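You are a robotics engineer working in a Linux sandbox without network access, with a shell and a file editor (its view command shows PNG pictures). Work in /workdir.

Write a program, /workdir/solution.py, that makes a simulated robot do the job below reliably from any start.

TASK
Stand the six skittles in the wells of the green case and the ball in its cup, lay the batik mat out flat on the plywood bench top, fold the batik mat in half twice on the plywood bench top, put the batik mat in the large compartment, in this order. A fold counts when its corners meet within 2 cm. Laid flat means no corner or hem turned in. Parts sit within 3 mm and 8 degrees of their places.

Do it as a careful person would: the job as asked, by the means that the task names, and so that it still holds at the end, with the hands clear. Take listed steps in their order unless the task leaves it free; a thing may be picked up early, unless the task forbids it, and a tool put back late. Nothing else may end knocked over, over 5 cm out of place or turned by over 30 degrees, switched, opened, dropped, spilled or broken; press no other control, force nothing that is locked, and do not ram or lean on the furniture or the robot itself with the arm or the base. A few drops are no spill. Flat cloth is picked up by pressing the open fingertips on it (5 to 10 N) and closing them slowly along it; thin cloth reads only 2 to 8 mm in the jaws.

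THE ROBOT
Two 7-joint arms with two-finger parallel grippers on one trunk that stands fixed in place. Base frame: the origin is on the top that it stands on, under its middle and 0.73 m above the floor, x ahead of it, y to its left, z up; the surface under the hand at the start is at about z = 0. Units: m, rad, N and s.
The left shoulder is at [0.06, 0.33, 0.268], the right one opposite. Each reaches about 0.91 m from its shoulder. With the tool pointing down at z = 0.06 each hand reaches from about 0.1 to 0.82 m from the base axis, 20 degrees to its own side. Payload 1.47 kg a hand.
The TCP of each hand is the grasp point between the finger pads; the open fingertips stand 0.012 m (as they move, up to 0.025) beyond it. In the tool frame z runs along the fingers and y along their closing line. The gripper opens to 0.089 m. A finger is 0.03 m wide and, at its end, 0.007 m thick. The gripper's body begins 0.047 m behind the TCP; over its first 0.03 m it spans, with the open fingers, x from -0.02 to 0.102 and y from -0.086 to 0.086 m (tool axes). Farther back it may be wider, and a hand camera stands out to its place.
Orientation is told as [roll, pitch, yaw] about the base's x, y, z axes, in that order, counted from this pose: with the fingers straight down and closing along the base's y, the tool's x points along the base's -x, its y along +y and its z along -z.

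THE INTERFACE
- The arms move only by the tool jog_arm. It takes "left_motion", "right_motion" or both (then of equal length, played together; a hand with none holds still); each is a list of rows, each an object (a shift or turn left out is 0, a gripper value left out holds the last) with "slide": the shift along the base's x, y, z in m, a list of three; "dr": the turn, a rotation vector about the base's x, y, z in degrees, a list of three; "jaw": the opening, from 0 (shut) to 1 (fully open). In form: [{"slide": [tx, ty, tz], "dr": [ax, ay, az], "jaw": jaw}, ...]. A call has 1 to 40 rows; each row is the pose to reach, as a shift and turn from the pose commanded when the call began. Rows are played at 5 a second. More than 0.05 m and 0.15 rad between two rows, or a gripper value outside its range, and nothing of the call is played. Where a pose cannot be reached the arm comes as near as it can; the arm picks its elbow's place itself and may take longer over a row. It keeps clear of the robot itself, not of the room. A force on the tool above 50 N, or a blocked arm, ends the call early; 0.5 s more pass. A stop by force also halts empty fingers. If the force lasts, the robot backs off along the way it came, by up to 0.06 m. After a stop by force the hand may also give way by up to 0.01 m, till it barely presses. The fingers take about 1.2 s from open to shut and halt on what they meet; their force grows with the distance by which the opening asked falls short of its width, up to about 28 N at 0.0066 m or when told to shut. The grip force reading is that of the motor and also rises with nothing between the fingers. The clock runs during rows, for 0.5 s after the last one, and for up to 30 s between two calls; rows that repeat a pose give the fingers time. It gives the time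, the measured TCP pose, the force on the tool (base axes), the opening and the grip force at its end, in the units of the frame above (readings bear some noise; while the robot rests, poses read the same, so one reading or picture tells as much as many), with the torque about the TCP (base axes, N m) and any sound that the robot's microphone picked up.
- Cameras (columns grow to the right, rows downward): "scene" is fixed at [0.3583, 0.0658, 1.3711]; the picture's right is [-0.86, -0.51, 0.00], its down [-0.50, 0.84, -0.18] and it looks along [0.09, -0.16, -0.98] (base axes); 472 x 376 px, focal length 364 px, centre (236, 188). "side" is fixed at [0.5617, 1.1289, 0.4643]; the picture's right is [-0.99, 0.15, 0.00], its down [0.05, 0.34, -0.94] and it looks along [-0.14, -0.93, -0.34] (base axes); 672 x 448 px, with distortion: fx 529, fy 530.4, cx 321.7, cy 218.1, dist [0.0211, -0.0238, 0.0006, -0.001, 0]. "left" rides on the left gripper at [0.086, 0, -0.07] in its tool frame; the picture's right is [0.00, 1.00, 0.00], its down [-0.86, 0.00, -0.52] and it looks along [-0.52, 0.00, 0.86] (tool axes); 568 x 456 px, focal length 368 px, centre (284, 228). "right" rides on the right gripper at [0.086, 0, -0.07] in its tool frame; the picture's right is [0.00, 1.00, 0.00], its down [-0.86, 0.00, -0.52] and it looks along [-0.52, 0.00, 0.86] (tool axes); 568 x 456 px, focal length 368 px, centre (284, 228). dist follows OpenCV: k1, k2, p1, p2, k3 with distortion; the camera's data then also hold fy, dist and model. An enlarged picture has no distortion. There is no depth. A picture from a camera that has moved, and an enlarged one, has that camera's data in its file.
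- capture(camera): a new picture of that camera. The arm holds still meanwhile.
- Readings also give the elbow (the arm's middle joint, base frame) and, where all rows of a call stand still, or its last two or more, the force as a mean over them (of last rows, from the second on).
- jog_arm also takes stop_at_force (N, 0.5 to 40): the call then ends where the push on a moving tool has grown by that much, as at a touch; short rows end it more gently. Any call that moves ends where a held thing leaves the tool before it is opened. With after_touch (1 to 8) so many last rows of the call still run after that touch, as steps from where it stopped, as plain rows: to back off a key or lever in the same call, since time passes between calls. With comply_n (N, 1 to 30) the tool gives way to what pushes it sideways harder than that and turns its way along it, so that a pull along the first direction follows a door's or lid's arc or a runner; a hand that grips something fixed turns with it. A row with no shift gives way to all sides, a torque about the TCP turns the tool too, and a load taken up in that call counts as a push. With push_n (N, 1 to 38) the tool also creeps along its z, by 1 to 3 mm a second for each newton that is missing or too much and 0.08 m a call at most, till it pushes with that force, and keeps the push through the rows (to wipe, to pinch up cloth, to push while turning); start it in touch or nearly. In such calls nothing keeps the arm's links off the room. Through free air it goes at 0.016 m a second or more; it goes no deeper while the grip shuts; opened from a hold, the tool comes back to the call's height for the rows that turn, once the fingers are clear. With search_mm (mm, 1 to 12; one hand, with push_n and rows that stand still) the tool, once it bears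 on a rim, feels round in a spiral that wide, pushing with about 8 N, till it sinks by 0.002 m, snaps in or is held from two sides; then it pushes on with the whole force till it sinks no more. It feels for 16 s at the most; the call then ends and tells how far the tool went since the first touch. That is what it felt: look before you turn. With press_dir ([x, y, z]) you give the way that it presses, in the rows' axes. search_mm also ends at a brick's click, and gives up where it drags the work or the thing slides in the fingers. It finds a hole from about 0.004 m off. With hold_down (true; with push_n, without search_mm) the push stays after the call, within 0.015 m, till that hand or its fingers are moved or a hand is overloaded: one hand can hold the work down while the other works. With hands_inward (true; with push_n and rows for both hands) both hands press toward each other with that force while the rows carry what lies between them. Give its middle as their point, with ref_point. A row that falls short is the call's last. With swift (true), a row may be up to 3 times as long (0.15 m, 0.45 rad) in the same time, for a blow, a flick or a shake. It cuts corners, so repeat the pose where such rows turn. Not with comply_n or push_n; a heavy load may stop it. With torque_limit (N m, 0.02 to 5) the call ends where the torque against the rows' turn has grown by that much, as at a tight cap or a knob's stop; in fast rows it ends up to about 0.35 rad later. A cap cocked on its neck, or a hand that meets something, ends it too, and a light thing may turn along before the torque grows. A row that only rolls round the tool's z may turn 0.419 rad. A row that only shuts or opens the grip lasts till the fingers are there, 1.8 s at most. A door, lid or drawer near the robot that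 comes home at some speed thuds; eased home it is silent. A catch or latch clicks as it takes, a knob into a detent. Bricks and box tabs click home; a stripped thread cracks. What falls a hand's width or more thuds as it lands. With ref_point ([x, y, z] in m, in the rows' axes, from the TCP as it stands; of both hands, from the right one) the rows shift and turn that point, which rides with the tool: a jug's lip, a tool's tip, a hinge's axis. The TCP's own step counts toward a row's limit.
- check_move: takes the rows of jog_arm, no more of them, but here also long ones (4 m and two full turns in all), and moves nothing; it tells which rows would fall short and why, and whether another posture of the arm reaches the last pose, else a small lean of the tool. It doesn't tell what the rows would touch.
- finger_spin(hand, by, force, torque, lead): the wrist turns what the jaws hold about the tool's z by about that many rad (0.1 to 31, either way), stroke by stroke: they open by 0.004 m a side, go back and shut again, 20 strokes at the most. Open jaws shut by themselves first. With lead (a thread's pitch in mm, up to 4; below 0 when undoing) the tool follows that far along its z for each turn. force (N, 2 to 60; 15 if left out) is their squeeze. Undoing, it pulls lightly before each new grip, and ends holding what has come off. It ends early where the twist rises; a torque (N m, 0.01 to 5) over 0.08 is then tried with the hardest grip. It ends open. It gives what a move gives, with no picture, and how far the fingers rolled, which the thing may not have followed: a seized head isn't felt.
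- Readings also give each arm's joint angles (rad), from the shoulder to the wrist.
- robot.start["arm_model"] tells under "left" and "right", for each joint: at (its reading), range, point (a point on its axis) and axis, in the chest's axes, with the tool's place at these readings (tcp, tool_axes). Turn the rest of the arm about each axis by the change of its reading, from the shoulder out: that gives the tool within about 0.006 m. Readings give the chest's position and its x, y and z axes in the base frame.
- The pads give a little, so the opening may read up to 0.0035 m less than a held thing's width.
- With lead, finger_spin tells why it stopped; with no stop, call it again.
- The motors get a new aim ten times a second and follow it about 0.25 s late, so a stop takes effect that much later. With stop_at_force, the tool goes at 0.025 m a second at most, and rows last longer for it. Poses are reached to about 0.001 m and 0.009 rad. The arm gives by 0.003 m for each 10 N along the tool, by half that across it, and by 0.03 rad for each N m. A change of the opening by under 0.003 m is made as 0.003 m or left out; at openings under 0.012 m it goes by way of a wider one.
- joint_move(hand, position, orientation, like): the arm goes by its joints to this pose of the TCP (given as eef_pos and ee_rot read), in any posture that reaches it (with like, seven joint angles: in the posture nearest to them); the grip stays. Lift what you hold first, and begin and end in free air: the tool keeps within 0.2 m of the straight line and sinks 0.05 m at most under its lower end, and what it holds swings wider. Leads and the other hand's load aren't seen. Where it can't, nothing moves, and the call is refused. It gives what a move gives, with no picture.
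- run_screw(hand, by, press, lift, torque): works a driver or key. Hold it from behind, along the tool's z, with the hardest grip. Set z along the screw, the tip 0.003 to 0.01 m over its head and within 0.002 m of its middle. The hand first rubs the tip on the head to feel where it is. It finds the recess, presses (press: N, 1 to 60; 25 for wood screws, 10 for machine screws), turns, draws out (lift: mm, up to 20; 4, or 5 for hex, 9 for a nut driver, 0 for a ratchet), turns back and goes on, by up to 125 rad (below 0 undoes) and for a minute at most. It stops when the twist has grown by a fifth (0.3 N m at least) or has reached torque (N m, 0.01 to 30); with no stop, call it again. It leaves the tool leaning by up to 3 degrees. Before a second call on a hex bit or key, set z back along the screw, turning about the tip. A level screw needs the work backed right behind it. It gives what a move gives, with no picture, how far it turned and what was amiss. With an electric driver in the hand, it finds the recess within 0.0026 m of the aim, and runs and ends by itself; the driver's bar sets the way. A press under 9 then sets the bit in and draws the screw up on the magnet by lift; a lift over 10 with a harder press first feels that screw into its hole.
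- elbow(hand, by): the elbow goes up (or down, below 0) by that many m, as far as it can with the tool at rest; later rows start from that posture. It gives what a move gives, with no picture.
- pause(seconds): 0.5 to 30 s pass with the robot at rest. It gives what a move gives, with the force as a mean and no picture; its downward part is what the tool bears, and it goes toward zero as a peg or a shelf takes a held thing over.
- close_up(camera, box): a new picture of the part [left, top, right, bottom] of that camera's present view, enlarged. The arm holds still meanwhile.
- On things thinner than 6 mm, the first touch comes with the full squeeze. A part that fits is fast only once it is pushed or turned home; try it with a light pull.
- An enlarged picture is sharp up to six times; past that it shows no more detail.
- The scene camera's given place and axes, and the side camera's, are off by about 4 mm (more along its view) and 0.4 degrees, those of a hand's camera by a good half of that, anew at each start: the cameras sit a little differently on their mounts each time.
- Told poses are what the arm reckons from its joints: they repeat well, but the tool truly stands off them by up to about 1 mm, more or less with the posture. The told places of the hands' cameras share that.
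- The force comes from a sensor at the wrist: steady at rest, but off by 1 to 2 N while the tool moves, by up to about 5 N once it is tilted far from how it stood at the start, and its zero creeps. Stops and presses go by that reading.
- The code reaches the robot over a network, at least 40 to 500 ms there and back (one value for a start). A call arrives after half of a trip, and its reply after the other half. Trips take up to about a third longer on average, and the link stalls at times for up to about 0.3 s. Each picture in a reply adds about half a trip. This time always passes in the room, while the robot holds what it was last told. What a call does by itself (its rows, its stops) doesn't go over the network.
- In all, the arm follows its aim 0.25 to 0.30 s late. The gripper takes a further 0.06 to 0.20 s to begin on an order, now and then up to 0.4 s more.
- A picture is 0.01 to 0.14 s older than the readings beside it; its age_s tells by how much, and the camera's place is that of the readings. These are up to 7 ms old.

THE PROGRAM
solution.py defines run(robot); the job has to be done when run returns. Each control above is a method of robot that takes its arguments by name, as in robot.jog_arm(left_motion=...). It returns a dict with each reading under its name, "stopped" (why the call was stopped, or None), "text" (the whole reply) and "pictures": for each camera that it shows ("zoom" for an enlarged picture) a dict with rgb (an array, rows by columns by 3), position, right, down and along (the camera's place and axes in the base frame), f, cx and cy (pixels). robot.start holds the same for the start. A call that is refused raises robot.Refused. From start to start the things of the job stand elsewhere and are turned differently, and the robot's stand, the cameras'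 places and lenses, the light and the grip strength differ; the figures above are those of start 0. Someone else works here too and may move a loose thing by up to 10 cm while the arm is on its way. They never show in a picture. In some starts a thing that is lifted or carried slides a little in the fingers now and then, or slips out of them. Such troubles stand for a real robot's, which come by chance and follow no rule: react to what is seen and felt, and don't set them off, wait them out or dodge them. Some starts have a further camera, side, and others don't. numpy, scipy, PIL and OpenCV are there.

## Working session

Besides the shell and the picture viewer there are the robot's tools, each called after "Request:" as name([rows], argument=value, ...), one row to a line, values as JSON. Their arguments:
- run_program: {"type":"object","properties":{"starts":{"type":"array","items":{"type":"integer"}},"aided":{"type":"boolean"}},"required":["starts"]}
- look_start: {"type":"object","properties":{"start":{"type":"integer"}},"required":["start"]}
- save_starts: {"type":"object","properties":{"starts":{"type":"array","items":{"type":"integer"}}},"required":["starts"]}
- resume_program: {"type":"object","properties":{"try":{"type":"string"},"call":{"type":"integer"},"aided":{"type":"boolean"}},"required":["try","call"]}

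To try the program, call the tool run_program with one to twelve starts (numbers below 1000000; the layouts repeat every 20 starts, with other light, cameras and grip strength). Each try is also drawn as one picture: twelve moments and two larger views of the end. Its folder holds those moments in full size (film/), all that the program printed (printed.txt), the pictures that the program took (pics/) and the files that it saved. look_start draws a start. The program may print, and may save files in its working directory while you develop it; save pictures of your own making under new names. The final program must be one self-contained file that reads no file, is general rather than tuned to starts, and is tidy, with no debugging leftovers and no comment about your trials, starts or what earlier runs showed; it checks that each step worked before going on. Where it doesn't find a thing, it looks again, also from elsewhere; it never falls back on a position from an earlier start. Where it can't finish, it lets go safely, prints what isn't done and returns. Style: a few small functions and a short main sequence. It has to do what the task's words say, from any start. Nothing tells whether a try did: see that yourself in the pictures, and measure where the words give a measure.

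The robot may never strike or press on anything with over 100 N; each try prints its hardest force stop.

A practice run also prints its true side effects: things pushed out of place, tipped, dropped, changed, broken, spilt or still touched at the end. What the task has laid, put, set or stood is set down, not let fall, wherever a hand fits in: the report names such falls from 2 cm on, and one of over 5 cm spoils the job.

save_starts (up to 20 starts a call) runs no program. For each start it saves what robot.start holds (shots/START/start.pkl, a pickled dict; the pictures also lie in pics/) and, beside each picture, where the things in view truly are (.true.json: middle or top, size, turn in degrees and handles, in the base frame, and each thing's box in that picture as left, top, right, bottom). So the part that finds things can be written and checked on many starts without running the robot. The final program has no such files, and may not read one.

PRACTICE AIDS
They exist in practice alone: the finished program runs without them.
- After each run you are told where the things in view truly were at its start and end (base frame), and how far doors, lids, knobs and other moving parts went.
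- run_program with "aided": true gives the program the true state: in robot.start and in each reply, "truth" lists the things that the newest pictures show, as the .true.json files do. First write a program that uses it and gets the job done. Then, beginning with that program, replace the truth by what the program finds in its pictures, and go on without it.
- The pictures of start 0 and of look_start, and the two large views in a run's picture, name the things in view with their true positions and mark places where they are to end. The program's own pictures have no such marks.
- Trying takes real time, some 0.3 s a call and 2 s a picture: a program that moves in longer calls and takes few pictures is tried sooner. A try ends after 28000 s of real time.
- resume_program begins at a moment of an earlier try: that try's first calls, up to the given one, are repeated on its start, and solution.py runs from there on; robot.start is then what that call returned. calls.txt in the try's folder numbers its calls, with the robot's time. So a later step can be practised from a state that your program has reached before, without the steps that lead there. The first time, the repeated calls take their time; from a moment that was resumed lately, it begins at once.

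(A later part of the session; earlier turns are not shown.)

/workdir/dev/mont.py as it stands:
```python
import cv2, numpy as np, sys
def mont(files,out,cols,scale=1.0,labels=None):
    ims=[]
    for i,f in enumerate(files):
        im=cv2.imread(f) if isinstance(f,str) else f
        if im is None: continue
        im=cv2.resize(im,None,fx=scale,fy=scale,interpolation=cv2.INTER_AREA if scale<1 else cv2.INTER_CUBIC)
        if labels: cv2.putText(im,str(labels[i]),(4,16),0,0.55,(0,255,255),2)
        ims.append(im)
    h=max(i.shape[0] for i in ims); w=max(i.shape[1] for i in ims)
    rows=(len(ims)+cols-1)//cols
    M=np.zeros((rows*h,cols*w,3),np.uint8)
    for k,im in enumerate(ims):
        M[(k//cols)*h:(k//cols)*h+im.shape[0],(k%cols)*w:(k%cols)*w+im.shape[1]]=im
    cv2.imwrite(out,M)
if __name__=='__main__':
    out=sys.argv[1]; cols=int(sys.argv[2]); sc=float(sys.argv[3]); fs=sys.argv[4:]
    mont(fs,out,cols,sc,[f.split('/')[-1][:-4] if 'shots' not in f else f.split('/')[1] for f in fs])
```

```bash
cd /workdir; cat dev/parts/o_spread* dev/parts/p_fold* dev/parts/q_pack* dev/parts/r_main*; cat dev/main_all.py dev/mk.sh
```

```text
class Spreading(Cloth):
    """Laying the mat out flat."""

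    def sides(self, view):
        """The mat's rectangle, with its long sides running left as nearly like those of the site as can be."""
        frame, half = view.rectangle()
        return Frame(frame.origin, frame.ahead * np.sign(frame.ahead @ self.site.ahead)), half

    def trail(self, hand):
        """Let the mat hang from one hand and draw it out along the bench."""
        arm, lane, s = self.rig.arms[hand], self.lanes[hand], SIDE[hand]
        def pose(place, z, lean=0.0):
            return {hand: (at(place, z), tool(arm.outward(place), lean, arm.outward(place)))}
        self.rig.rise([hand], 0.16)
        self.held[hand] = Pinch(self.held[hand].spot, s)
        self.carry(pose(lane.origin, 0.36, 0.2), pose(lane(0, -s * 0.2), 0.51, 0.8), pose(lane(0, s * 0.05), 0.27),
                   {hand: (at(lane(0, s * 0.24), 0.1), self.held[hand].axes(-s * lane.left))})

    def put_down(self, span):
        """Lay the mat down from both hands, its lower end pointing away from the robot."""
        self.rig.rise(HANDS, 0.12)
        self.lay(span, 0.235, -1, -0.12, 0.05)

    def set_down(self):
        """After a mishap: draw out on the bench what the hands still hold, and take them away."""
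        rig = self.rig
        for hand in [hand for hand in self.held if not self.holds(hand)]:
            del self.held[hand]
            rig.jaws({hand: 0.05})
            rig.park(hand)
        if any(rig.place(hand)[2] > UNROLL_Z + 0.02 for hand in self.held):
            if len(self.held) == 2:
                self.put_down(min(self.span(), 0.35))
            else:
                self.trail(*self.held)
        if self.held:
            self.let_go(*self.held)

    def first_pinch(self, view):
        """The hand and the pinch to begin with: a free corner, else a hem far from the middle, else a tuft."""
        order = np.argsort(-np.linalg.norm(view.outline - view.middle, axis=1))
        for spot in [c for c in view.corners if c.clean] + [view.spot(tip) for tip in view.outline[order[::20]]]:
            for hand in sorted(HANDS, key=lambda hand: self.rig.arms[hand].radius(spot.tip)):
                if self.reaches(hand, spot):
                    return hand, self.easier(hand, Pinch(spot, 1))
        cells = view.places(np.argwhere(view.mask)[::25, ::-1])
        walls = np.linalg.norm(cells[:, None] - self.kit.case.world(WALLS)[::4, :2], axis=2).min(1)
        room = np.minimum(walls, view.read(ndimage.distance_transform_edt(view.mask), cells) * view.cell)
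        return "left", self.easier("left", TuftPinch(Spot(cells[room.argmax()], self.kit.case.ahead), 1, 0.0))

    def tail(self, holder):
        """The spot of a trailed mat that is to be taken next, and how far it lies from the holding hand."""
        view, hand = self.look(self.lanes[holder].origin), self.rig.place(holder)[:2]
        reach = np.linalg.norm(view.outline - hand, axis=1)
        corners = [c for c in view.corners if c.score > 0.8 and gap(c.tip, hand) > reach.max() - (0.1 if c.clean else 0.03)]
        spot = max(corners, key=lambda c: gap(c.tip, hand) + 0.1 * c.clean, default=view.spot(view.outline[reach.argmax()]))
        log("tail", spot.tip, spot.score, spot.alone, gap(spot.tip, hand))
        return spot, gap(spot.tip, hand)

    def take_peak(self, span):
        """With a diagonal held, lay the mat down so that its other corners stick out, and change to one."""
        self.put_down(span)
        view = self.look(self.site(-0.04, 0))
        peaks = [*view.corners, view.spot(view.outline[self.site.local(view.outline)[:, 0].argmax()])]
        choices = [(gap(c.tip, self.rig.place(OTHER[hand])[:2]), hand, c) for c in peaks for hand in HANDS
                   if self.reaches(hand, c) and self.site.local(c.tip)[0] > -0.02]
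        choices = [choice for choice in choices if choice[0] > SHORT + 0.02]
        if choices:
            _, hand, corner = max(choices, key=lambda choice: choice[0] + 0.2 * choice[2].score + 0.05 * choice[2].alone)
            self.let_go(hand)
            self.take({hand: Pinch(corner, SIDE[hand], facing=(-1, -SIDE[hand]))})
            return hand

    def find_edge(self, view):
        """Go from corner to corner till the hands hold the ends of a long edge; gives their distance."""
        holder, pinch = self.first_pinch(view)
        self.take({holder: pinch})
        if (abs(self.kit.case.local(view.outline)) < HALF_CASE).all(1).any():
            self.rig.rise([holder], 0.42)
        for _ in range(5):
            self.trail(holder)
            tail, length = self.tail(holder)
            holder = OTHER[holder]
            self.take({holder: Pinch(tail, SIDE[holder])})
            if length > 0.35:
                span = self.stretch()
                if span > LONG + 0.005:
                    holder = self.take_peak(span - 0.03) or holder
                    span = self.stretch()
                if abs(span - LONG + 0.03) < 0.035:
                    return span
                self.put_down(span - 0.03)
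            self.let_go(OTHER[holder])
            self.rig.park(OTHER[holder])
        raise Trouble("no edge of the mat could be found")

    def free_edges(self, view):
        """The long edges in reach that lie between two free corners: length, the way to draw them, and where to pinch."""
        for left, right in itertools.permutations([c for c in view.corners if c.clean], 2):
            edge = Frame((left.tip + right.tip) / 2, left_of(right.tip - left.tip))
            way, length = -int(np.sign(edge.local(view.middle)[0])), gap(left.tip, right.tip)
            spots = {hand: Spot(edge(0, s * (length / 2 - 0.045)), -way * edge.ahead) for hand, s in SIDE.items()}
            bulge = max(np.linalg.norm(view.outline - place, axis=1).min() for place in np.linspace(left.tip, right.tip, 9))
            if (abs(length - LONG) < 0.025 and bulge < 0.025 and edge.ahead @ self.site.ahead > 0.6
                    and all(self.reaches(*item) for item in spots.items())):
                yield length, way, spots

    def smooth(self, view):
        """Stroke out the corners, which pinches leave bowed or turned up."""
        frame, (short, long) = self.sides(view)
        for way in (1, -1):
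            spots = {hand: Spot(frame(way * short, s * long), -way * frame.ahead - s * frame.left) for hand, s in SIDE.items()}
            spots = {hand: spot for hand, spot in spots.items() if self.reaches(hand, spot)}
            if spots:
                self.comb(spots)

    def flatten(self, view):
        """Take the mat by a long edge, draw it onto the site and smooth its corners."""
        self.choose_sites()
        edges = list(self.free_edges(view)) if view.area > 0.7 * LONG * SHORT else []
        if edges:
            _, way, spots = max(edges, key=lambda edge: edge[0])
            self.take({hand: HemPinch(spot, way, 0.03, (-way, 0)) for hand, spot in spots.items()})
            span = self.stretch()
        else:
            way, span = 1, self.find_edge(view)
        self.lay(span - 0.01, 0.275, way, way * 0.125)
        true_mat("laid")
        self.let_go(*HANDS)
        self.rig.park(*HANDS)
        view = self.look(self.site.origin)
        shape(view, "spread")
        if view.lies_flat(slack=2.5):
            self.smooth(view)


class Folding(Spreading):
    """Folding the flat mat."""

    def fold_lengthwise(self, view):
        """Lift the mat by its long middle line, so that the long edges meet, and draw it down again."""
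        frame, (short, long) = self.sides(view)
        detour = 0.0035 * frame.ahead                 # the lower half takes the longer way round the crease
        self.take({hand: RidgePinch(End(frame(0, s * long), -s * frame.left, short), s, 0.024, offset=detour)
                   for hand, s in SIDE.items()})
        self.carry({hand: (at(self.rig.place(hand), 0.175), None) for hand in HANDS}, step=0.02)
        self.lay(self.span() - 0.002, 0.127, -1, -0.04, 0.036)
        self.let_go(*HANDS)

    def lift_end(self, pinch, ahead):
        """Pinch up an end of the folded mat, again and again till no layer stays behind on the bench."""
        rig = self.rig
        for _ in range(4):
            self.take({"right": pinch})
            end, start = pinch.spot, rig.place("right")[:2]
            self.carry({"right": (at(start + 0.07 * end.inward, 0.11), None)}, step=0.025)
            view = MatView(rig.picture("right"), end.tip, 0.19)
            bared = [end.tip + a * end.inward + b * ahead for a in (0.005, 0.01, 0.015, 0.02) for b in np.arange(-0.02, 0.06, 0.01)]
            log("behind", view.outline is not None and np.nan_to_num(view.read(view.mask, bared)).mean()); true_mat("lifted")
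            if view.outline is None or np.nan_to_num(view.read(view.mask, bared)).mean() < 0.15:
                return
            self.carry({"right": (at(start - 0.005 * end.inward, 0.047), None)}, step=0.025)
            self.let_go("right")
            pinch.depth += 0.002
        raise Trouble("the lower layer would not come along")

    def iron(self, hand, spot, depth):
        """Turn down a hem that stands up or lies rolled back."""
        rig, pinch = self.rig, self.easier(hand, Ironing(spot, 1, depth))
        place, axes = pinch.closing(0.012)
        rig.travel({hand: (at(place, 0.06), axes)}, {hand: [pinch.closing(width) for width in (0.012, FULL_OPENING)]}, 0.012)
        rig.move({hand: (place + 0.004 * UP, axes)}, stop_at_force=10)
        rig.jaws({hand: 0.012}, rest=4, push_n=7)
        rig.jaws({hand: FULL_OPENING}, 20, 2, {hand: pinch.closing}, push_n=7)
        rig.move({hand: (at(rig.place(hand), 0.06), None)})

    def stroke(self, hand, place, shift):
        """Draw the upper layers along by a light touch of the shut fingertips."""
        rig, arm = self.rig, self.rig.arms[hand]
        poses = [arm.leaning(at(place, 0.1), tool(arm.outward(place) + side)) for side in (0, -0.8, 0.8, -1.6, 1.6)]
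        poses = [(at(place, 0.003) - FINGERTIP * axes[:, 2], axes) for _, axes in poses]
        place, axes = max(poses, key=lambda pose: min(hand_clearance(pose, 0, self.kit.tops()), 0.025))
        rig.travel({hand: (at(place, 0.06), axes)}, {hand: [(place, axes)]}, 0.0)
        rig.move({hand: (place, axes)}, stop_at_force=2)
        rig.jaws({hand: 0.0}, rest=4, push_n=TOUCH_N, hold_down=True)
        rig.move({hand: (rig.place(hand) + at(shift, 0), None)}, step=0.003, push_n=TOUCH_N)
        rig.move({hand: (at(rig.place(hand), 0.06), None)})

    def top_layer(self):
        self.rig.park(*HANDS)
        return TopLayer(self.look())

    def align(self, hand, aim):
        """Stroke the top layer till its corner lies on those below, with the slip that is aimed at."""
        for _ in range(3):
            top = self.top_layer()
            mark("a", top)
            error = top.slip - aim
            shift = np.clip(error, -0.003, 0.003) - error
            if top.hidden > 6 or not 0.004 < np.hypot(*shift) < 0.045:
                return
            self.stroke(hand, top.corner + (0.055, 0.04) @ top.axes, shift @ top.axes)

    def fold_across(self, view):
        """Turn the right end of the folded mat over onto its left end, holding it toward its loose corners."""
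        frame, (short, long) = self.sides(view)
        pinch = StackPinch(End(frame(0, -long), frame.left, short), -1, 0.036, offset=0.02 * frame.ahead)
        self.lift_end(pinch, frame.ahead)
        end = End(pinch.spot.tip + 2 * long * frame.left, -frame.left, short)
        def short_of(*stations):
            place = end.tip + (pinch.depth + 0.011) * end.inward + pinch.offset + 0.002 * frame.ahead
            return ({"right": (at(place + distance * end.inward, z), None)} for distance, z in stations)
        self.carry(*short_of((0.17, 0.17), (0.1, 0.16)), step=0.025)
        end = self.look_from("right", end, MatView.match_end)
        self.carry(*short_of((0.035, 0.115), (0, 0.075)), step=0.02)
        self.let_go("right")
        top = self.top_layer()
        mark("r", top)
        lanes = [(-0.045, 0.115), (0.05, 0.115), (-0.045, 0.085)] if top.hidden > 2 else []
        for side, depth in [*lanes, (0.05, 0.085)]:
            self.iron("right", Spot(end.tip + side * frame.ahead, end.inward), depth)
        self.align("right", (0, 0.002))


# ---------------------------------------------------------------- putting the mat away

LEAD = 0.093                          # how far the hand that holds the folded mat is ahead of its middle
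PLATE = np.array([(a, b) for a in np.linspace(-0.11, 0.1, 8) for b in (-0.075, 0, 0.075)])


def glide(stations, step=0.02):
    """Close stations along the lines between the given ones. Each is the mat's x, y and heading, and the hand's z."""
    legs = [np.linspace(a, b, 2 + int(max(gap(a[:2], b[:2]) / step, abs(a[2] - b[2]) / 0.1, abs(a[3] - b[3]) / step)))[1:]
            for a, b in zip(stations, stations[1:])]
    return np.vstack(legs)


def footprints(stations):
    """The points that the folded mat covers at each station."""
    ahead = heading(stations[:, 2]).T[:, None]
    return stations[:, None, :2] + PLATE[:, :1] * ahead + PLATE[:, 1:] * ahead[..., ::-1] * (-1, 1)


class Packing(Folding):
    """Sliding the folded mat over the case's wall into the compartment, since its layers would part if it hung."""

    def off_case(self, points):
        return (abs(self.kit.case.local(points)) - HALF_CASE).max(-1)

    def ways_in(self, start):
        """Pairs of paths: over the bench to a place before the case, and from there into the compartment."""
        case = self.kit.case
        for way in (1, -1):
            goal = Frame(case(*COMPARTMENT), way * case.ahead)
            end = start[2] + wrap(bearing(goal.ahead) - start[2])
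            last = [np.r_[goal(-0.04, 0), end, 0.062], np.r_[goal(0.008, 0), end, 0.045]]
            if gap(start[:2], goal.origin) < 0.14 and abs(end - start[2]) < 0.8:
                yield start[None], glide([start, *last[int(goal.local(start[:2])[0] > -0.05):]])
            for slant, back, side in itertools.product(np.radians(np.arange(-60, 61, 10)), (0.12, 0.07, 0.02), (-0.02, 0, 0.02)):
                angle = start[2] + wrap(end + slant - start[2])
                forward = np.r_[heading(angle), 0, 0]
                bend = np.r_[goal(-back, side), angle, 0.072] - LEAD * forward
                approach = bend - np.arange(0.03, 0.4, 0.01)[:, None] * forward
                stage = approach[np.argmax(self.off_case(footprints(approach)).min(1) > 0.025)] * (1, 1, 1, 0) + (0, 0, 0, 0.04)
                rise = np.r_[stage[:3], 0.072] + 0.025 * forward
                entry = glide([stage, rise, bend, *(station + (0, 0, angle - slant - end, 0) for station in last)])
                for via in ([], [np.r_[self.site.origin, angle, 0.04]]):
                    yield glide([start, *via, stage]), entry

    def cost(self, transfer, entry):
        """How awkward a way in is: by what the mat would brush, and by the turns and the reach that it takes."""
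        path = np.vstack([transfer, entry])
        points, turns = footprints(path), abs(np.diff(path[:, 2]))
        parts = np.linalg.norm(self.kit.case.local(points)[..., None, :] - np.vstack([WELLS, CUP]), axis=-1).min()
        bumps = len(transfer) > 1 and self.off_case(points[:len(transfer)]).min() < 0.012
        astray = (self.bench.room_at(points) == 0) & (self.off_case(points) > 0.03)
        reach = self.rig.arms["left"].radius(path[:, :2] + LEAD * heading(path[:, 2]).T)
        return (10 * bumps + 100 * max(0.035 - parts, 0) + 3 * astray.mean(1).max() + 5 * max(reach.max() - 0.7, 0)
                + 0.1 * turns.sum() + turns[len(transfer):].sum() ** 2 + 0.005 * len(path))

    def poses(self, pinch, path):
        return [self.rig.arms["left"].leaning(at(np.r_[x, y] + LEAD * heading(angle), z), pinch.axes(-heading(angle)))
                for x, y, angle, z in path]

    def plan(self, pinch, start):
        """The hand's poses along the best way in that the arm can follow; this also settles the camera's side."""
        arm, heads = self.rig.arms["left"], self.kit.tops()
        for paths in sorted(self.ways_in(start), key=lambda paths: self.cost(*paths))[:40]:
            for pinch.camera in (-1, 1):
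                transfer, entry = (self.poses(pinch, path) for path in paths)
                if (all(hand_clearance(pose, 0.03, heads) > 0.01 for pose in entry)
                        and arm.posture(pinch.pose(SAFE_Z), self.rig.joints("left"), [pinch.pose(0.02), *transfer, *entry]) is not None):
                    log("plan", pinch.camera, round(self.cost(*paths), 2), paths[0][-1], np.degrees([start[2], paths[0][-1][2], paths[1][-1][2]]), len(transfer), len(entry))
                    return transfer, entry
        raise Trouble("there is no way to slide the mat into the case")

    def put_away(self, view):
        """Take the folded mat by its last crease and slide it into the compartment."""
        self.kit.survey()
        frame, (short, long) = view.rectangle()
        way = np.sign(TopLayer(view).axes[0] @ frame.left)
        end = End(frame(0, way * long), -way * frame.left, short)
        pinch = RidgePinch(end, 1, LONG / 4 - LEAD)
        log(pinch := pack_variant(pinch) or pinch)
        transfer, entry = self.plan(pinch, np.r_[end.tip + LONG / 4 * end.inward, bearing(-end.inward), 0.04])
        self.take({"left": pinch}, {"left": [pinch.pose(0.02), *transfer, *entry]})
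        self.carry(*({"left": pose} for pose in transfer))
        true_mat("staged")
        if not self.kit.unmoved():
            raise Trouble("the case has been moved")
        self.carry(*({"left": pose} for pose in entry))
        log(unpinch(self, pinch))
        self.let_go("left", width=0.033)
        self.align("left", (0.003, 0))

    def lies_inside(self, view):
        return (abs(self.kit.case.local(view.outline) - COMPARTMENT) < HALF_COMPARTMENT + 0.002).all()


# ---------------------------------------------------------------- the job

def stow(mat):
    """Take the mat through its steps. One that goes wrong is done again, from the start if it undid the one before."""
    steps = [("laid out flat", mat.flatten, lambda view: view.lies_flat(min(1 + 0.35 * misses, 2))),
             ("folded once", mat.fold_lengthwise, lambda view: view.lies_folded(LONG)),
             ("folded twice", mat.fold_across, lambda view: view.lies_folded(LONG / 2)),
             ("in its compartment", mat.put_away, lambda view: mat.lies_inside(view) and view.lies_folded(LONG / 2, 1.15))]
    mat.choose_sites()
    view, done, misses = mat.look(), 0, 0
    for _ in range(30):
        _, step, check = steps[done]
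        try:
            step(view)
        except Trouble as trouble:
            print(f"Looking again, since {trouble}.")
            mat.set_down()
        mat.rig.park(*HANDS)
        view = mat.look()
        note(mat, view, done, check(view))
        if check(view):
            done, misses = done + 1, 0
        elif done and (misses == 2 or not steps[done - 1][2](view)):
            done, misses = 0, 0
        else:
            misses += 1
        if done == len(steps):
            return
    raise Trouble(f"the mat is not {steps[done][0]}")


def run(robot):
    rig = Rig(robot)
    kit = Kit(rig)
    mat = Packing(rig, kit)
    try:
        kit.fill()
        stow(mat)
        kit.fill()
        print("Done: the skittles, the ball and the folded mat are in the case.")
    except Trouble as trouble:
        print(f"Not done: {trouble}.")
DEV.update(limit=1100)
work = full
#!/bin/bash
# mk.sh main.py : solution = parts + dev hooks + given main
cd /workdir; cat dev/parts/[a-y]_*.py dev/parts/z_dev.py "$1" > solution.py; python3 -c "import ast;ast.parse(open('solution.py').read())"; date
```

```bash
cd /workdir; cat dev/parts/z_dev*; cat dev/xlib.py dev/pics.py dev/devlib.py dev/ed.py
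```

```text
# ================================================================ DEV
import pickle, os
np.set_printoptions(precision=3, suppress=True, linewidth=170)
DEV = {"n": 0, "truth": None, "rig": None}
def log(*a): print("  ", *a)
_order = Rig.order
def _dev_order(self, name, **k):
    DEV["n"] += 1
    r = _order(self, name, **k)
    if r.get("truth"): DEV["truth"] = r["truth"]
    if "left_eef_pos" in r:
        hs = [h for h in HANDS if h + "_motion" in k or k.get("hand") == h]
        extra = [l for l in r["text"].split("\n") if not l.startswith(("left_", "right_", "chest", "clock", "left joints", "right joints", "truth", "hardest", "stops so"))]
        print(f"#{DEV['n']} t{r['clock']} {name[:5]}", *[f"{h[0].upper()} {np.round(r[h+'_eef_pos'],3)} r{np.degrees(r[h+'_ee_rot']).round().astype(int)} F{r[h+'_ft_force']} o{r[h+'_opening']*1000:.1f} c{self.arms[h].clearance(self.joints(h)):.2f} s{self.arms[h].swivel(self.joints(h)):.1f}" for h in hs], *extra)
    elif r.get("pictures"): print(f"#{DEV['n']} pic {k}")
    return r
Rig.order = _dev_order
def dev_rig(robot, start=None):
    if "arm_model" not in robot.start or "chest position" not in robot.start:
        base = pickle.load(open(f"/workdir/shots/{start or int(os.getcwd().split('start')[-1]) % 20}/start.pkl", "rb"))
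        robot.start.setdefault("arm_model", base["arm_model"]); robot.start.setdefault("chest position", base["chest position"])
    for c in ("scene", *HANDS):
        if c not in robot.start.setdefault("pictures", {}): robot.start["pictures"][c] = robot.capture(camera=c)["pictures"][c]
    if "left_eef_pos" not in robot.start: robot.start.update({k: v for k, v in robot.pause(seconds=0.5).items() if k != "pictures"})
    DEV["truth"] = robot.start.get("truth"); DEV["start"] = int(os.getcwd().split("start")[-1]) if "start" in os.getcwd() else 0
    return Rig(robot)
def true_mat(tag=""):
    for t in DEV["truth"] or []:
        if "mat" in t["name"]:
            print("   MAT", tag, t["own_corners"], "open", t["lies_open"], "top", t["top_z"], {k: v for k, v in t.items() if k not in ("name", "own_corners", "lies_open", "top_z", "corners", "centre", "box")}); return np.array(t["own_corners"])
def show(view, tag=""):
    log(tag, "area %.4f" % getattr(view, "area", 0), "whole", getattr(view, "whole", None), [(c.tip.round(3).tolist(), round(np.degrees(bearing(c.inward))), round(c.score, 2), bool(c.alone)) for c in view.corners]); true_mat()
def zoom(rig, cam, p, r):
    c = rig.scene if cam == "scene" else DEV.setdefault("side", None) or rig.order("capture", camera="side")["pictures"]["side"]
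    if cam == "side": DEV["side"] = c
    (u, v), w = project(c, np.array(p, float)), c["f"] * r / ((np.array(p) - c["position"]) @ c["along"])
    H, W = c["rgb"].shape[:2]
    return rig.order("close_up", camera=cam, box=[int(max(0, u - w * W / H)), int(max(0, v - w)), int(min(W, u + w * W / H)), int(min(H, v + w))])["pictures"]["zoom"]
job = run
NOTES = []
def main(robot):
    import traceback, sys
    with open("log.txt", "w", buffering=1) as f:
        out, sys.stdout = sys.stdout, f
        try: note = work(robot)
        except Exception as e: traceback.print_exc(file=f); note = repr(e)
        sys.stdout = out
    print(note)
run = main
def true_compartment():
    import json
    t = [t for t in json.load(open(f"/workdir/shots/{DEV['start'] % 20}/pics/000_scene.true.json"))["things"] if "compartment" in t["name"]][0]
    return Frame(t["top"][:2], heading(np.radians(t["yaw"])))
def shape(view, tag):
    f, half = view.rectangle(); c = true_mat(tag); fl = view.flaws()
    log(tag, "sides", (2000 * half).round().astype(int), "area %.3f" % (view.area / LONG / SHORT), "flaws", (fl[0].ravel() * 1000).round().astype(int), round(fl[1] * 1000), "bare", round(1000 * view.bare_stretch()),
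        "true", None if c is None else [(np.r_[f.local(p[:2]), p[2]] * 1000).round().astype(int).tolist() for p in c], "gaps", None if c is None else (1000 * np.sort([gap(a, b) for a in c for b in c])[4::2]).round().astype(int))
def true_parts(kit, near=None):
    T = DEV["truth"] or []
    for t in T:
        if "case" in t["name"] and near is None: print("   CASE", t["centre"], t["yaw"])
        if ("skittle" in t["name"] or "ball" in t["name"]) and (gap(t["centre"][:2], near[:2]) < 0.02 if near is not None else t["tilt"] > 1 and "ball" not in t["name"]):
            print("   TRUE", t["name"], t["centre"], "tilt", t["tilt"], t["foot_top_z"], near)
def gaps(tag, done):
    c = true_mat()
    if c is not None and done:
        g = lambda c: (1000 * np.sort([gap(a, b) for a in c for b in c])[4::2]).round().astype(int)[[0, 1, 5, 5][done]]
        NOTES[-1] += f"{tag}{g(c)}/{g(c[:, :2])}"
def mark(tag, top):
    NOTES.append(f"[{tag}{top.hidden}:{top.slip[0]*1000:.0f},{top.slip[1]*1000:.0f}"); gaps("=", 2); NOTES[-1] += "]"
    c = true_mat()
    if c is not None: log("MARK", tag, top.hidden, (1000 * top.slip).round(), [(np.r_[top.axes @ (p[:2] - top.corner), p[2]] * 1000).round().astype(int).tolist() for p in c])
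def note(mat, view, done, ok):
    rig = mat.rig; shape(view, f"step{done}"); log("call", DEV["n"])
    NOTES.append("SFGP"[done] + ("" if ok else "!")); gaps("", done)
    if rig.now["clock"] > DEV.get("limit", 1e9): raise Trouble("dev time limit")
def full(robot):
    dev_rig(robot); job(robot)
    return " ".join(NOTES) + " | " + " ".join(l.strip()[:70] for l in open("log.txt") if l.startswith(("Trying", "Looking", "Not done", "Done")))[:400]
def pack_variant(pinch):
    global LEAD
    if DEV["start"] % 2:
        pinch = StackPinch(pinch.spot, 1, 0.036); pinch.height, pinch.thickness, LEAD = 0.004, (0.003, 0.022), 0.072
        return pinch
    pinch.width = lambda: 0.032
def unpinch(mat, pinch):
    rig = mat.rig
    if isinstance(pinch, RidgePinch):
        rig.move({"left": (at(rig.place("left"), 0.03), None)}, stop_at_force=3)
        rig.jaws({"left": 0.0}, rest=4, push_n=6)
        rig.jaws({"left": 0.042}, 9, 2, push_n=6)
        rig.move({"left": (at(rig.place("left"), 0.05), None)})
def peek(rig, p, r=0.13):
    try: zoom(rig, "side", p, r)
    except Exception as e: log("no side", e)
def play(rig, hand, poses, widths, **options):
    place, axes = rig.pose(hand)
    rows = [{"slide": (p - place).tolist(), "dr": np.degrees(turn_between(axes, rot)).tolist(), "jaw": float(np.clip(w / FULL_OPENING, 0, 1))} for (p, rot), w in zip(poses, widths)]
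    r = rig.order("jog_arm", **{hand + "_motion": rows}, **options)
    log("moment", np.round(np.array(r[hand + "_moment"]) @ rig.pose(hand)[1], 3))
    return not r["stopped"]
def gather(mat, hand, pinch, h, force=7, margin=0.009):
    rig = mat.rig; inward = pinch.spot.inward
    rig.travel({hand: pinch.pose(0.17)}, {hand: [pinch.pose(z) for z in (0.1, 0.02, 0.1, 0.17)]}, 0.04)
    pinch.spot = mat.look_from(hand, pinch.spot, pinch.find); inward = pinch.spot.inward
    inner = pinch.spot.tip + pinch.depth * inward
    def pose(w, z):
        w = max(w, 0.008); lean = np.arcsin(h / (w + 0.007)); axes = tool(bearing(inward) + pinch.camera * RIGHT_ANGLE, lean, bearing(inward))
        return at(inner - (w / 2 + FINGERTIP * np.sin(lean)) * inward, z), axes
    w0 = pinch.depth + margin
    rig.go({hand: pose(w0, 0.055)}, {hand: pose(w0, TOUCH_Z + 0.005)}, step=0.03, width=w0)
    play(rig, hand, [rig.pose(hand)] * 5, [w0] * 5, push_n=force)
    z = rig.place(hand)[2]; ws = list(np.linspace(w0, 0, 11)[1:]) + [0, 0]
    play(rig, hand, [pose(w, z) for w in ws], ws, push_n=force)
    mat.held[hand] = pinch
    rig.move({hand: (at(rig.place(hand), 0.045), pinch.axes(inward))}, width=0.0)
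def corners(rig, frame, tag, pic=True):
    if pic: rig.picture("right")
    c = np.array([t for t in DEV["truth"] if "mat" in t["name"]][0]["own_corners"])
    print("RES", tag, [(np.r_[frame.local(p[:2]), p[2]] * 1000).round().astype(int).tolist() for p in c], round(1000 * max(gap(a, b) for a in c for b in c)))
def results(): return "".join(l for l in open("log.txt") if "RES" in l)
def variant():
    n = int(open("/workdir/dev/counter").read()); open("/workdir/dev/counter", "w").write(str(n + 1)); return n
def stack(tag, angle, order=[]):
    c = np.array([t for t in DEV["truth"] if "mat" in t["name"]][0]["own_corners"])
    if not order: order += list(np.argsort(c[:, 2]))
    f = Frame(c[order[0], :2], heading(angle))
    print("RES", tag, [(np.r_[f.local(c[i, :2]), c[i, 2]] * 1000).round().astype(int).tolist() for i in order], round(1000 * max(gap(a[:2], b[:2]) for a in c for b in c)))
def ready(robot):
    rig = dev_rig(robot); kit = Kit(rig); kit.survey()
    t = [t for t in DEV["truth"] if "case" in t["name"]][0]
    rig.errors["scene"] = np.array([rig.scene[a] for a in ("right", "down", "along")]) @ at(t["centre"][:2] - kit.case.origin, 0)
    kit.case = Frame(t["centre"][:2], kit.case.ahead)
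    mat = Packing(rig, kit); mat.choose_sites(); view = mat.look(); shape(view, "before")
    return rig, kit, mat, view
def load(rig, hand):
    r = rig.now; axes = rig.pose(hand)[1]
    return np.r_[np.array(r[hand + "_ft_force"]) @ axes, np.array(r[hand + "_moment"]) @ axes]
def servo(mat, hand, pinch, aim=0.0, pics=True, force=7):
    rig = mat.rig; w = pinch.width()
    rig.go({hand: pinch.pose(0.05)}, width=w)
    p, ax = pinch.closing(w)
    rig.move({hand: (p + 0.007 * UP, ax)}, stop_at_force=10); idle = load(rig, hand)
    rig.jaws({hand: w}, rest=5, push_n=force, hold_down=True)
    def share():
        l = load(rig, hand) - idle; ax = rig.pose(hand)[1]
        y = (l[3] + FINGERTIP * l[1]) / min(l[2], -3)
        s = y * np.sign(ax[:2, 1] @ pinch.spot.inward) / (rig.opening(hand) / 2 + 0.0035)
        print("RES", np.round(l[:4], 2), "share %.2f" % s, "h %.1f" % (1000 * pinch.height), "real %.1f" % (1000 * (ax[:2, 2] @ pinch.spot.inward) * (rig.opening(hand) + 0.007)), "z %.1f" % (rig.place(hand)[2] * 1000), "o %.1f" % (1000 * rig.opening(hand)))
        return np.clip(s - aim, -1, 1)
    for k, goal in enumerate([w, w, w, *np.arange(w - 0.007, 0.01, -0.007), 0.0]):
        s = share(); now = rig.opening(hand); before = pinch.closing(now)
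        if goal == w and abs(s) < 0.4: continue
        pinch.height += 0.0006 * s
        ws = [now, (now + goal) / 2, goal, goal, goal] if goal < w else [w] * 4
        rig.order("jog_arm", **{hand + "_motion": [row(before, pinch.closing(x), x) for x in ws]}, push_n=force, hold_down=True)
        if pics and goal < 0.03: rig.order("close_up", camera=hand, box=[184, 200, 384, 360])
    share()
    rig.move({hand: (at(rig.place(hand), 0.047), pinch.axes(pinch.spot.inward))}); print("RES up", rig.opening(hand))
    if pics: rig.order("close_up", camera=hand, box=[184, 200, 384, 360])
    mat.held[hand] = pinch
"""pics(run): list of (call index, file, following log lines)"""
from devlib import *
def pics(run):
    L=open(run+'/log.txt').read().split('\n'); files=sorted(f for f in glob.glob(run+'/pics/*.png') if '/000_' not in f)
    idx=[i for i,l in enumerate(L) if l.startswith('#') and ' pic ' in l]
    out=[]
    for i,f in zip(idx,files[len(files)-len(idx):]):
        j=i+1
        while j<len(L) and not L[j].startswith('#'): j+=1
        out.append((f,L[i:j]))
    return out
def tile(ims,cols,path='/workdir/dev/m1.png',size=None):
    if size: ims=[cv2.resize(i,(size,int(size*i.shape[0]/i.shape[1])),interpolation=cv2.INTER_AREA) for i in ims]
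    h=max(i.shape[0] for i in ims); w=max(i.shape[1] for i in ims); rows=-(-len(ims)//cols); out=np.zeros((h*rows,w*cols,3),np.uint8)
    for k,i in enumerate(ims): out[k//cols*h:k//cols*h+i.shape[0],k%cols*w:k%cols*w+i.shape[1]]=i
    cv2.imwrite(path,out)
def label(im,t): cv2.putText(im,t,(3,18),0,0.6,(0,255,255),2); return im
import json, glob, os, pickle, sys
for _f in sorted(glob.glob('/workdir/dev/parts/[a-y]_*.py')): exec(compile(open(_f).read(),_f,'exec'))
np.set_printoptions(precision=4,suppress=True,linewidth=170)
from mont import mont
def cam(f):
    if f.endswith('.png'): f=f[:-4]
    c=json.load(open(f+'.json')); c['rgb']=np.ascontiguousarray(cv2.imread(f+'.png')[:,:,::-1])
    for k in ('position','right','down','along'): c[k]=np.array(c[k])
    return c
def drawmat(pic,v,corners=None):
    im=cv2.remap(pic['rgb'],v.pixels,None,cv2.INTER_LINEAR)[:,:,::-1].copy()
    px=lambda p:tuple(int(round(t)) for t in (p-v.origin)/v.cell)
    if v.outline is not None:
        cv2.polylines(im,[np.array([px(p) for p in v.outline])],True,(0,255,0),1)
    im=im[::-1].copy(); H=im.shape[0]; fl=lambda p:(px(p)[0],H-1-px(p)[1])
    for c in (v.corners if corners is None else corners):
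        cv2.circle(im,fl(c.tip),4,(0,0,255),1); cv2.line(im,fl(c.tip),fl(c.tip-0.02*c.inward),(0,0,255),1)
        cv2.putText(im,'%.2f %d'%(c.score,c.alone),fl(c.tip-0.03*c.inward),0,0.45,(0,0,255),1)
    return im
def log(*a): print("  ",*a)
class FakeRig:
    def __init__(s,start): s.arms={h:Arm(start,h) for h in HANDS}; s.scene=start['pictures']['scene']
def start(n): return pickle.load(open(f'/workdir/shots/{n}/start.pkl','rb'))
def sub(path,*pairs):
    path='/workdir/dev/'+path; s=open(path).read()
    for a,b in pairs:
        assert a in s,(path,a[:60]); s=s.replace(a,b)
    open(path,'w').write(s)
def cut(path,start,end,new):
    path='/workdir/dev/'+path; s=open(path).read(); i=s.index(start); j=s.index(end,i+1) if end else len(s); open(path,'w').write(s[:i]+new+s[j:])
```

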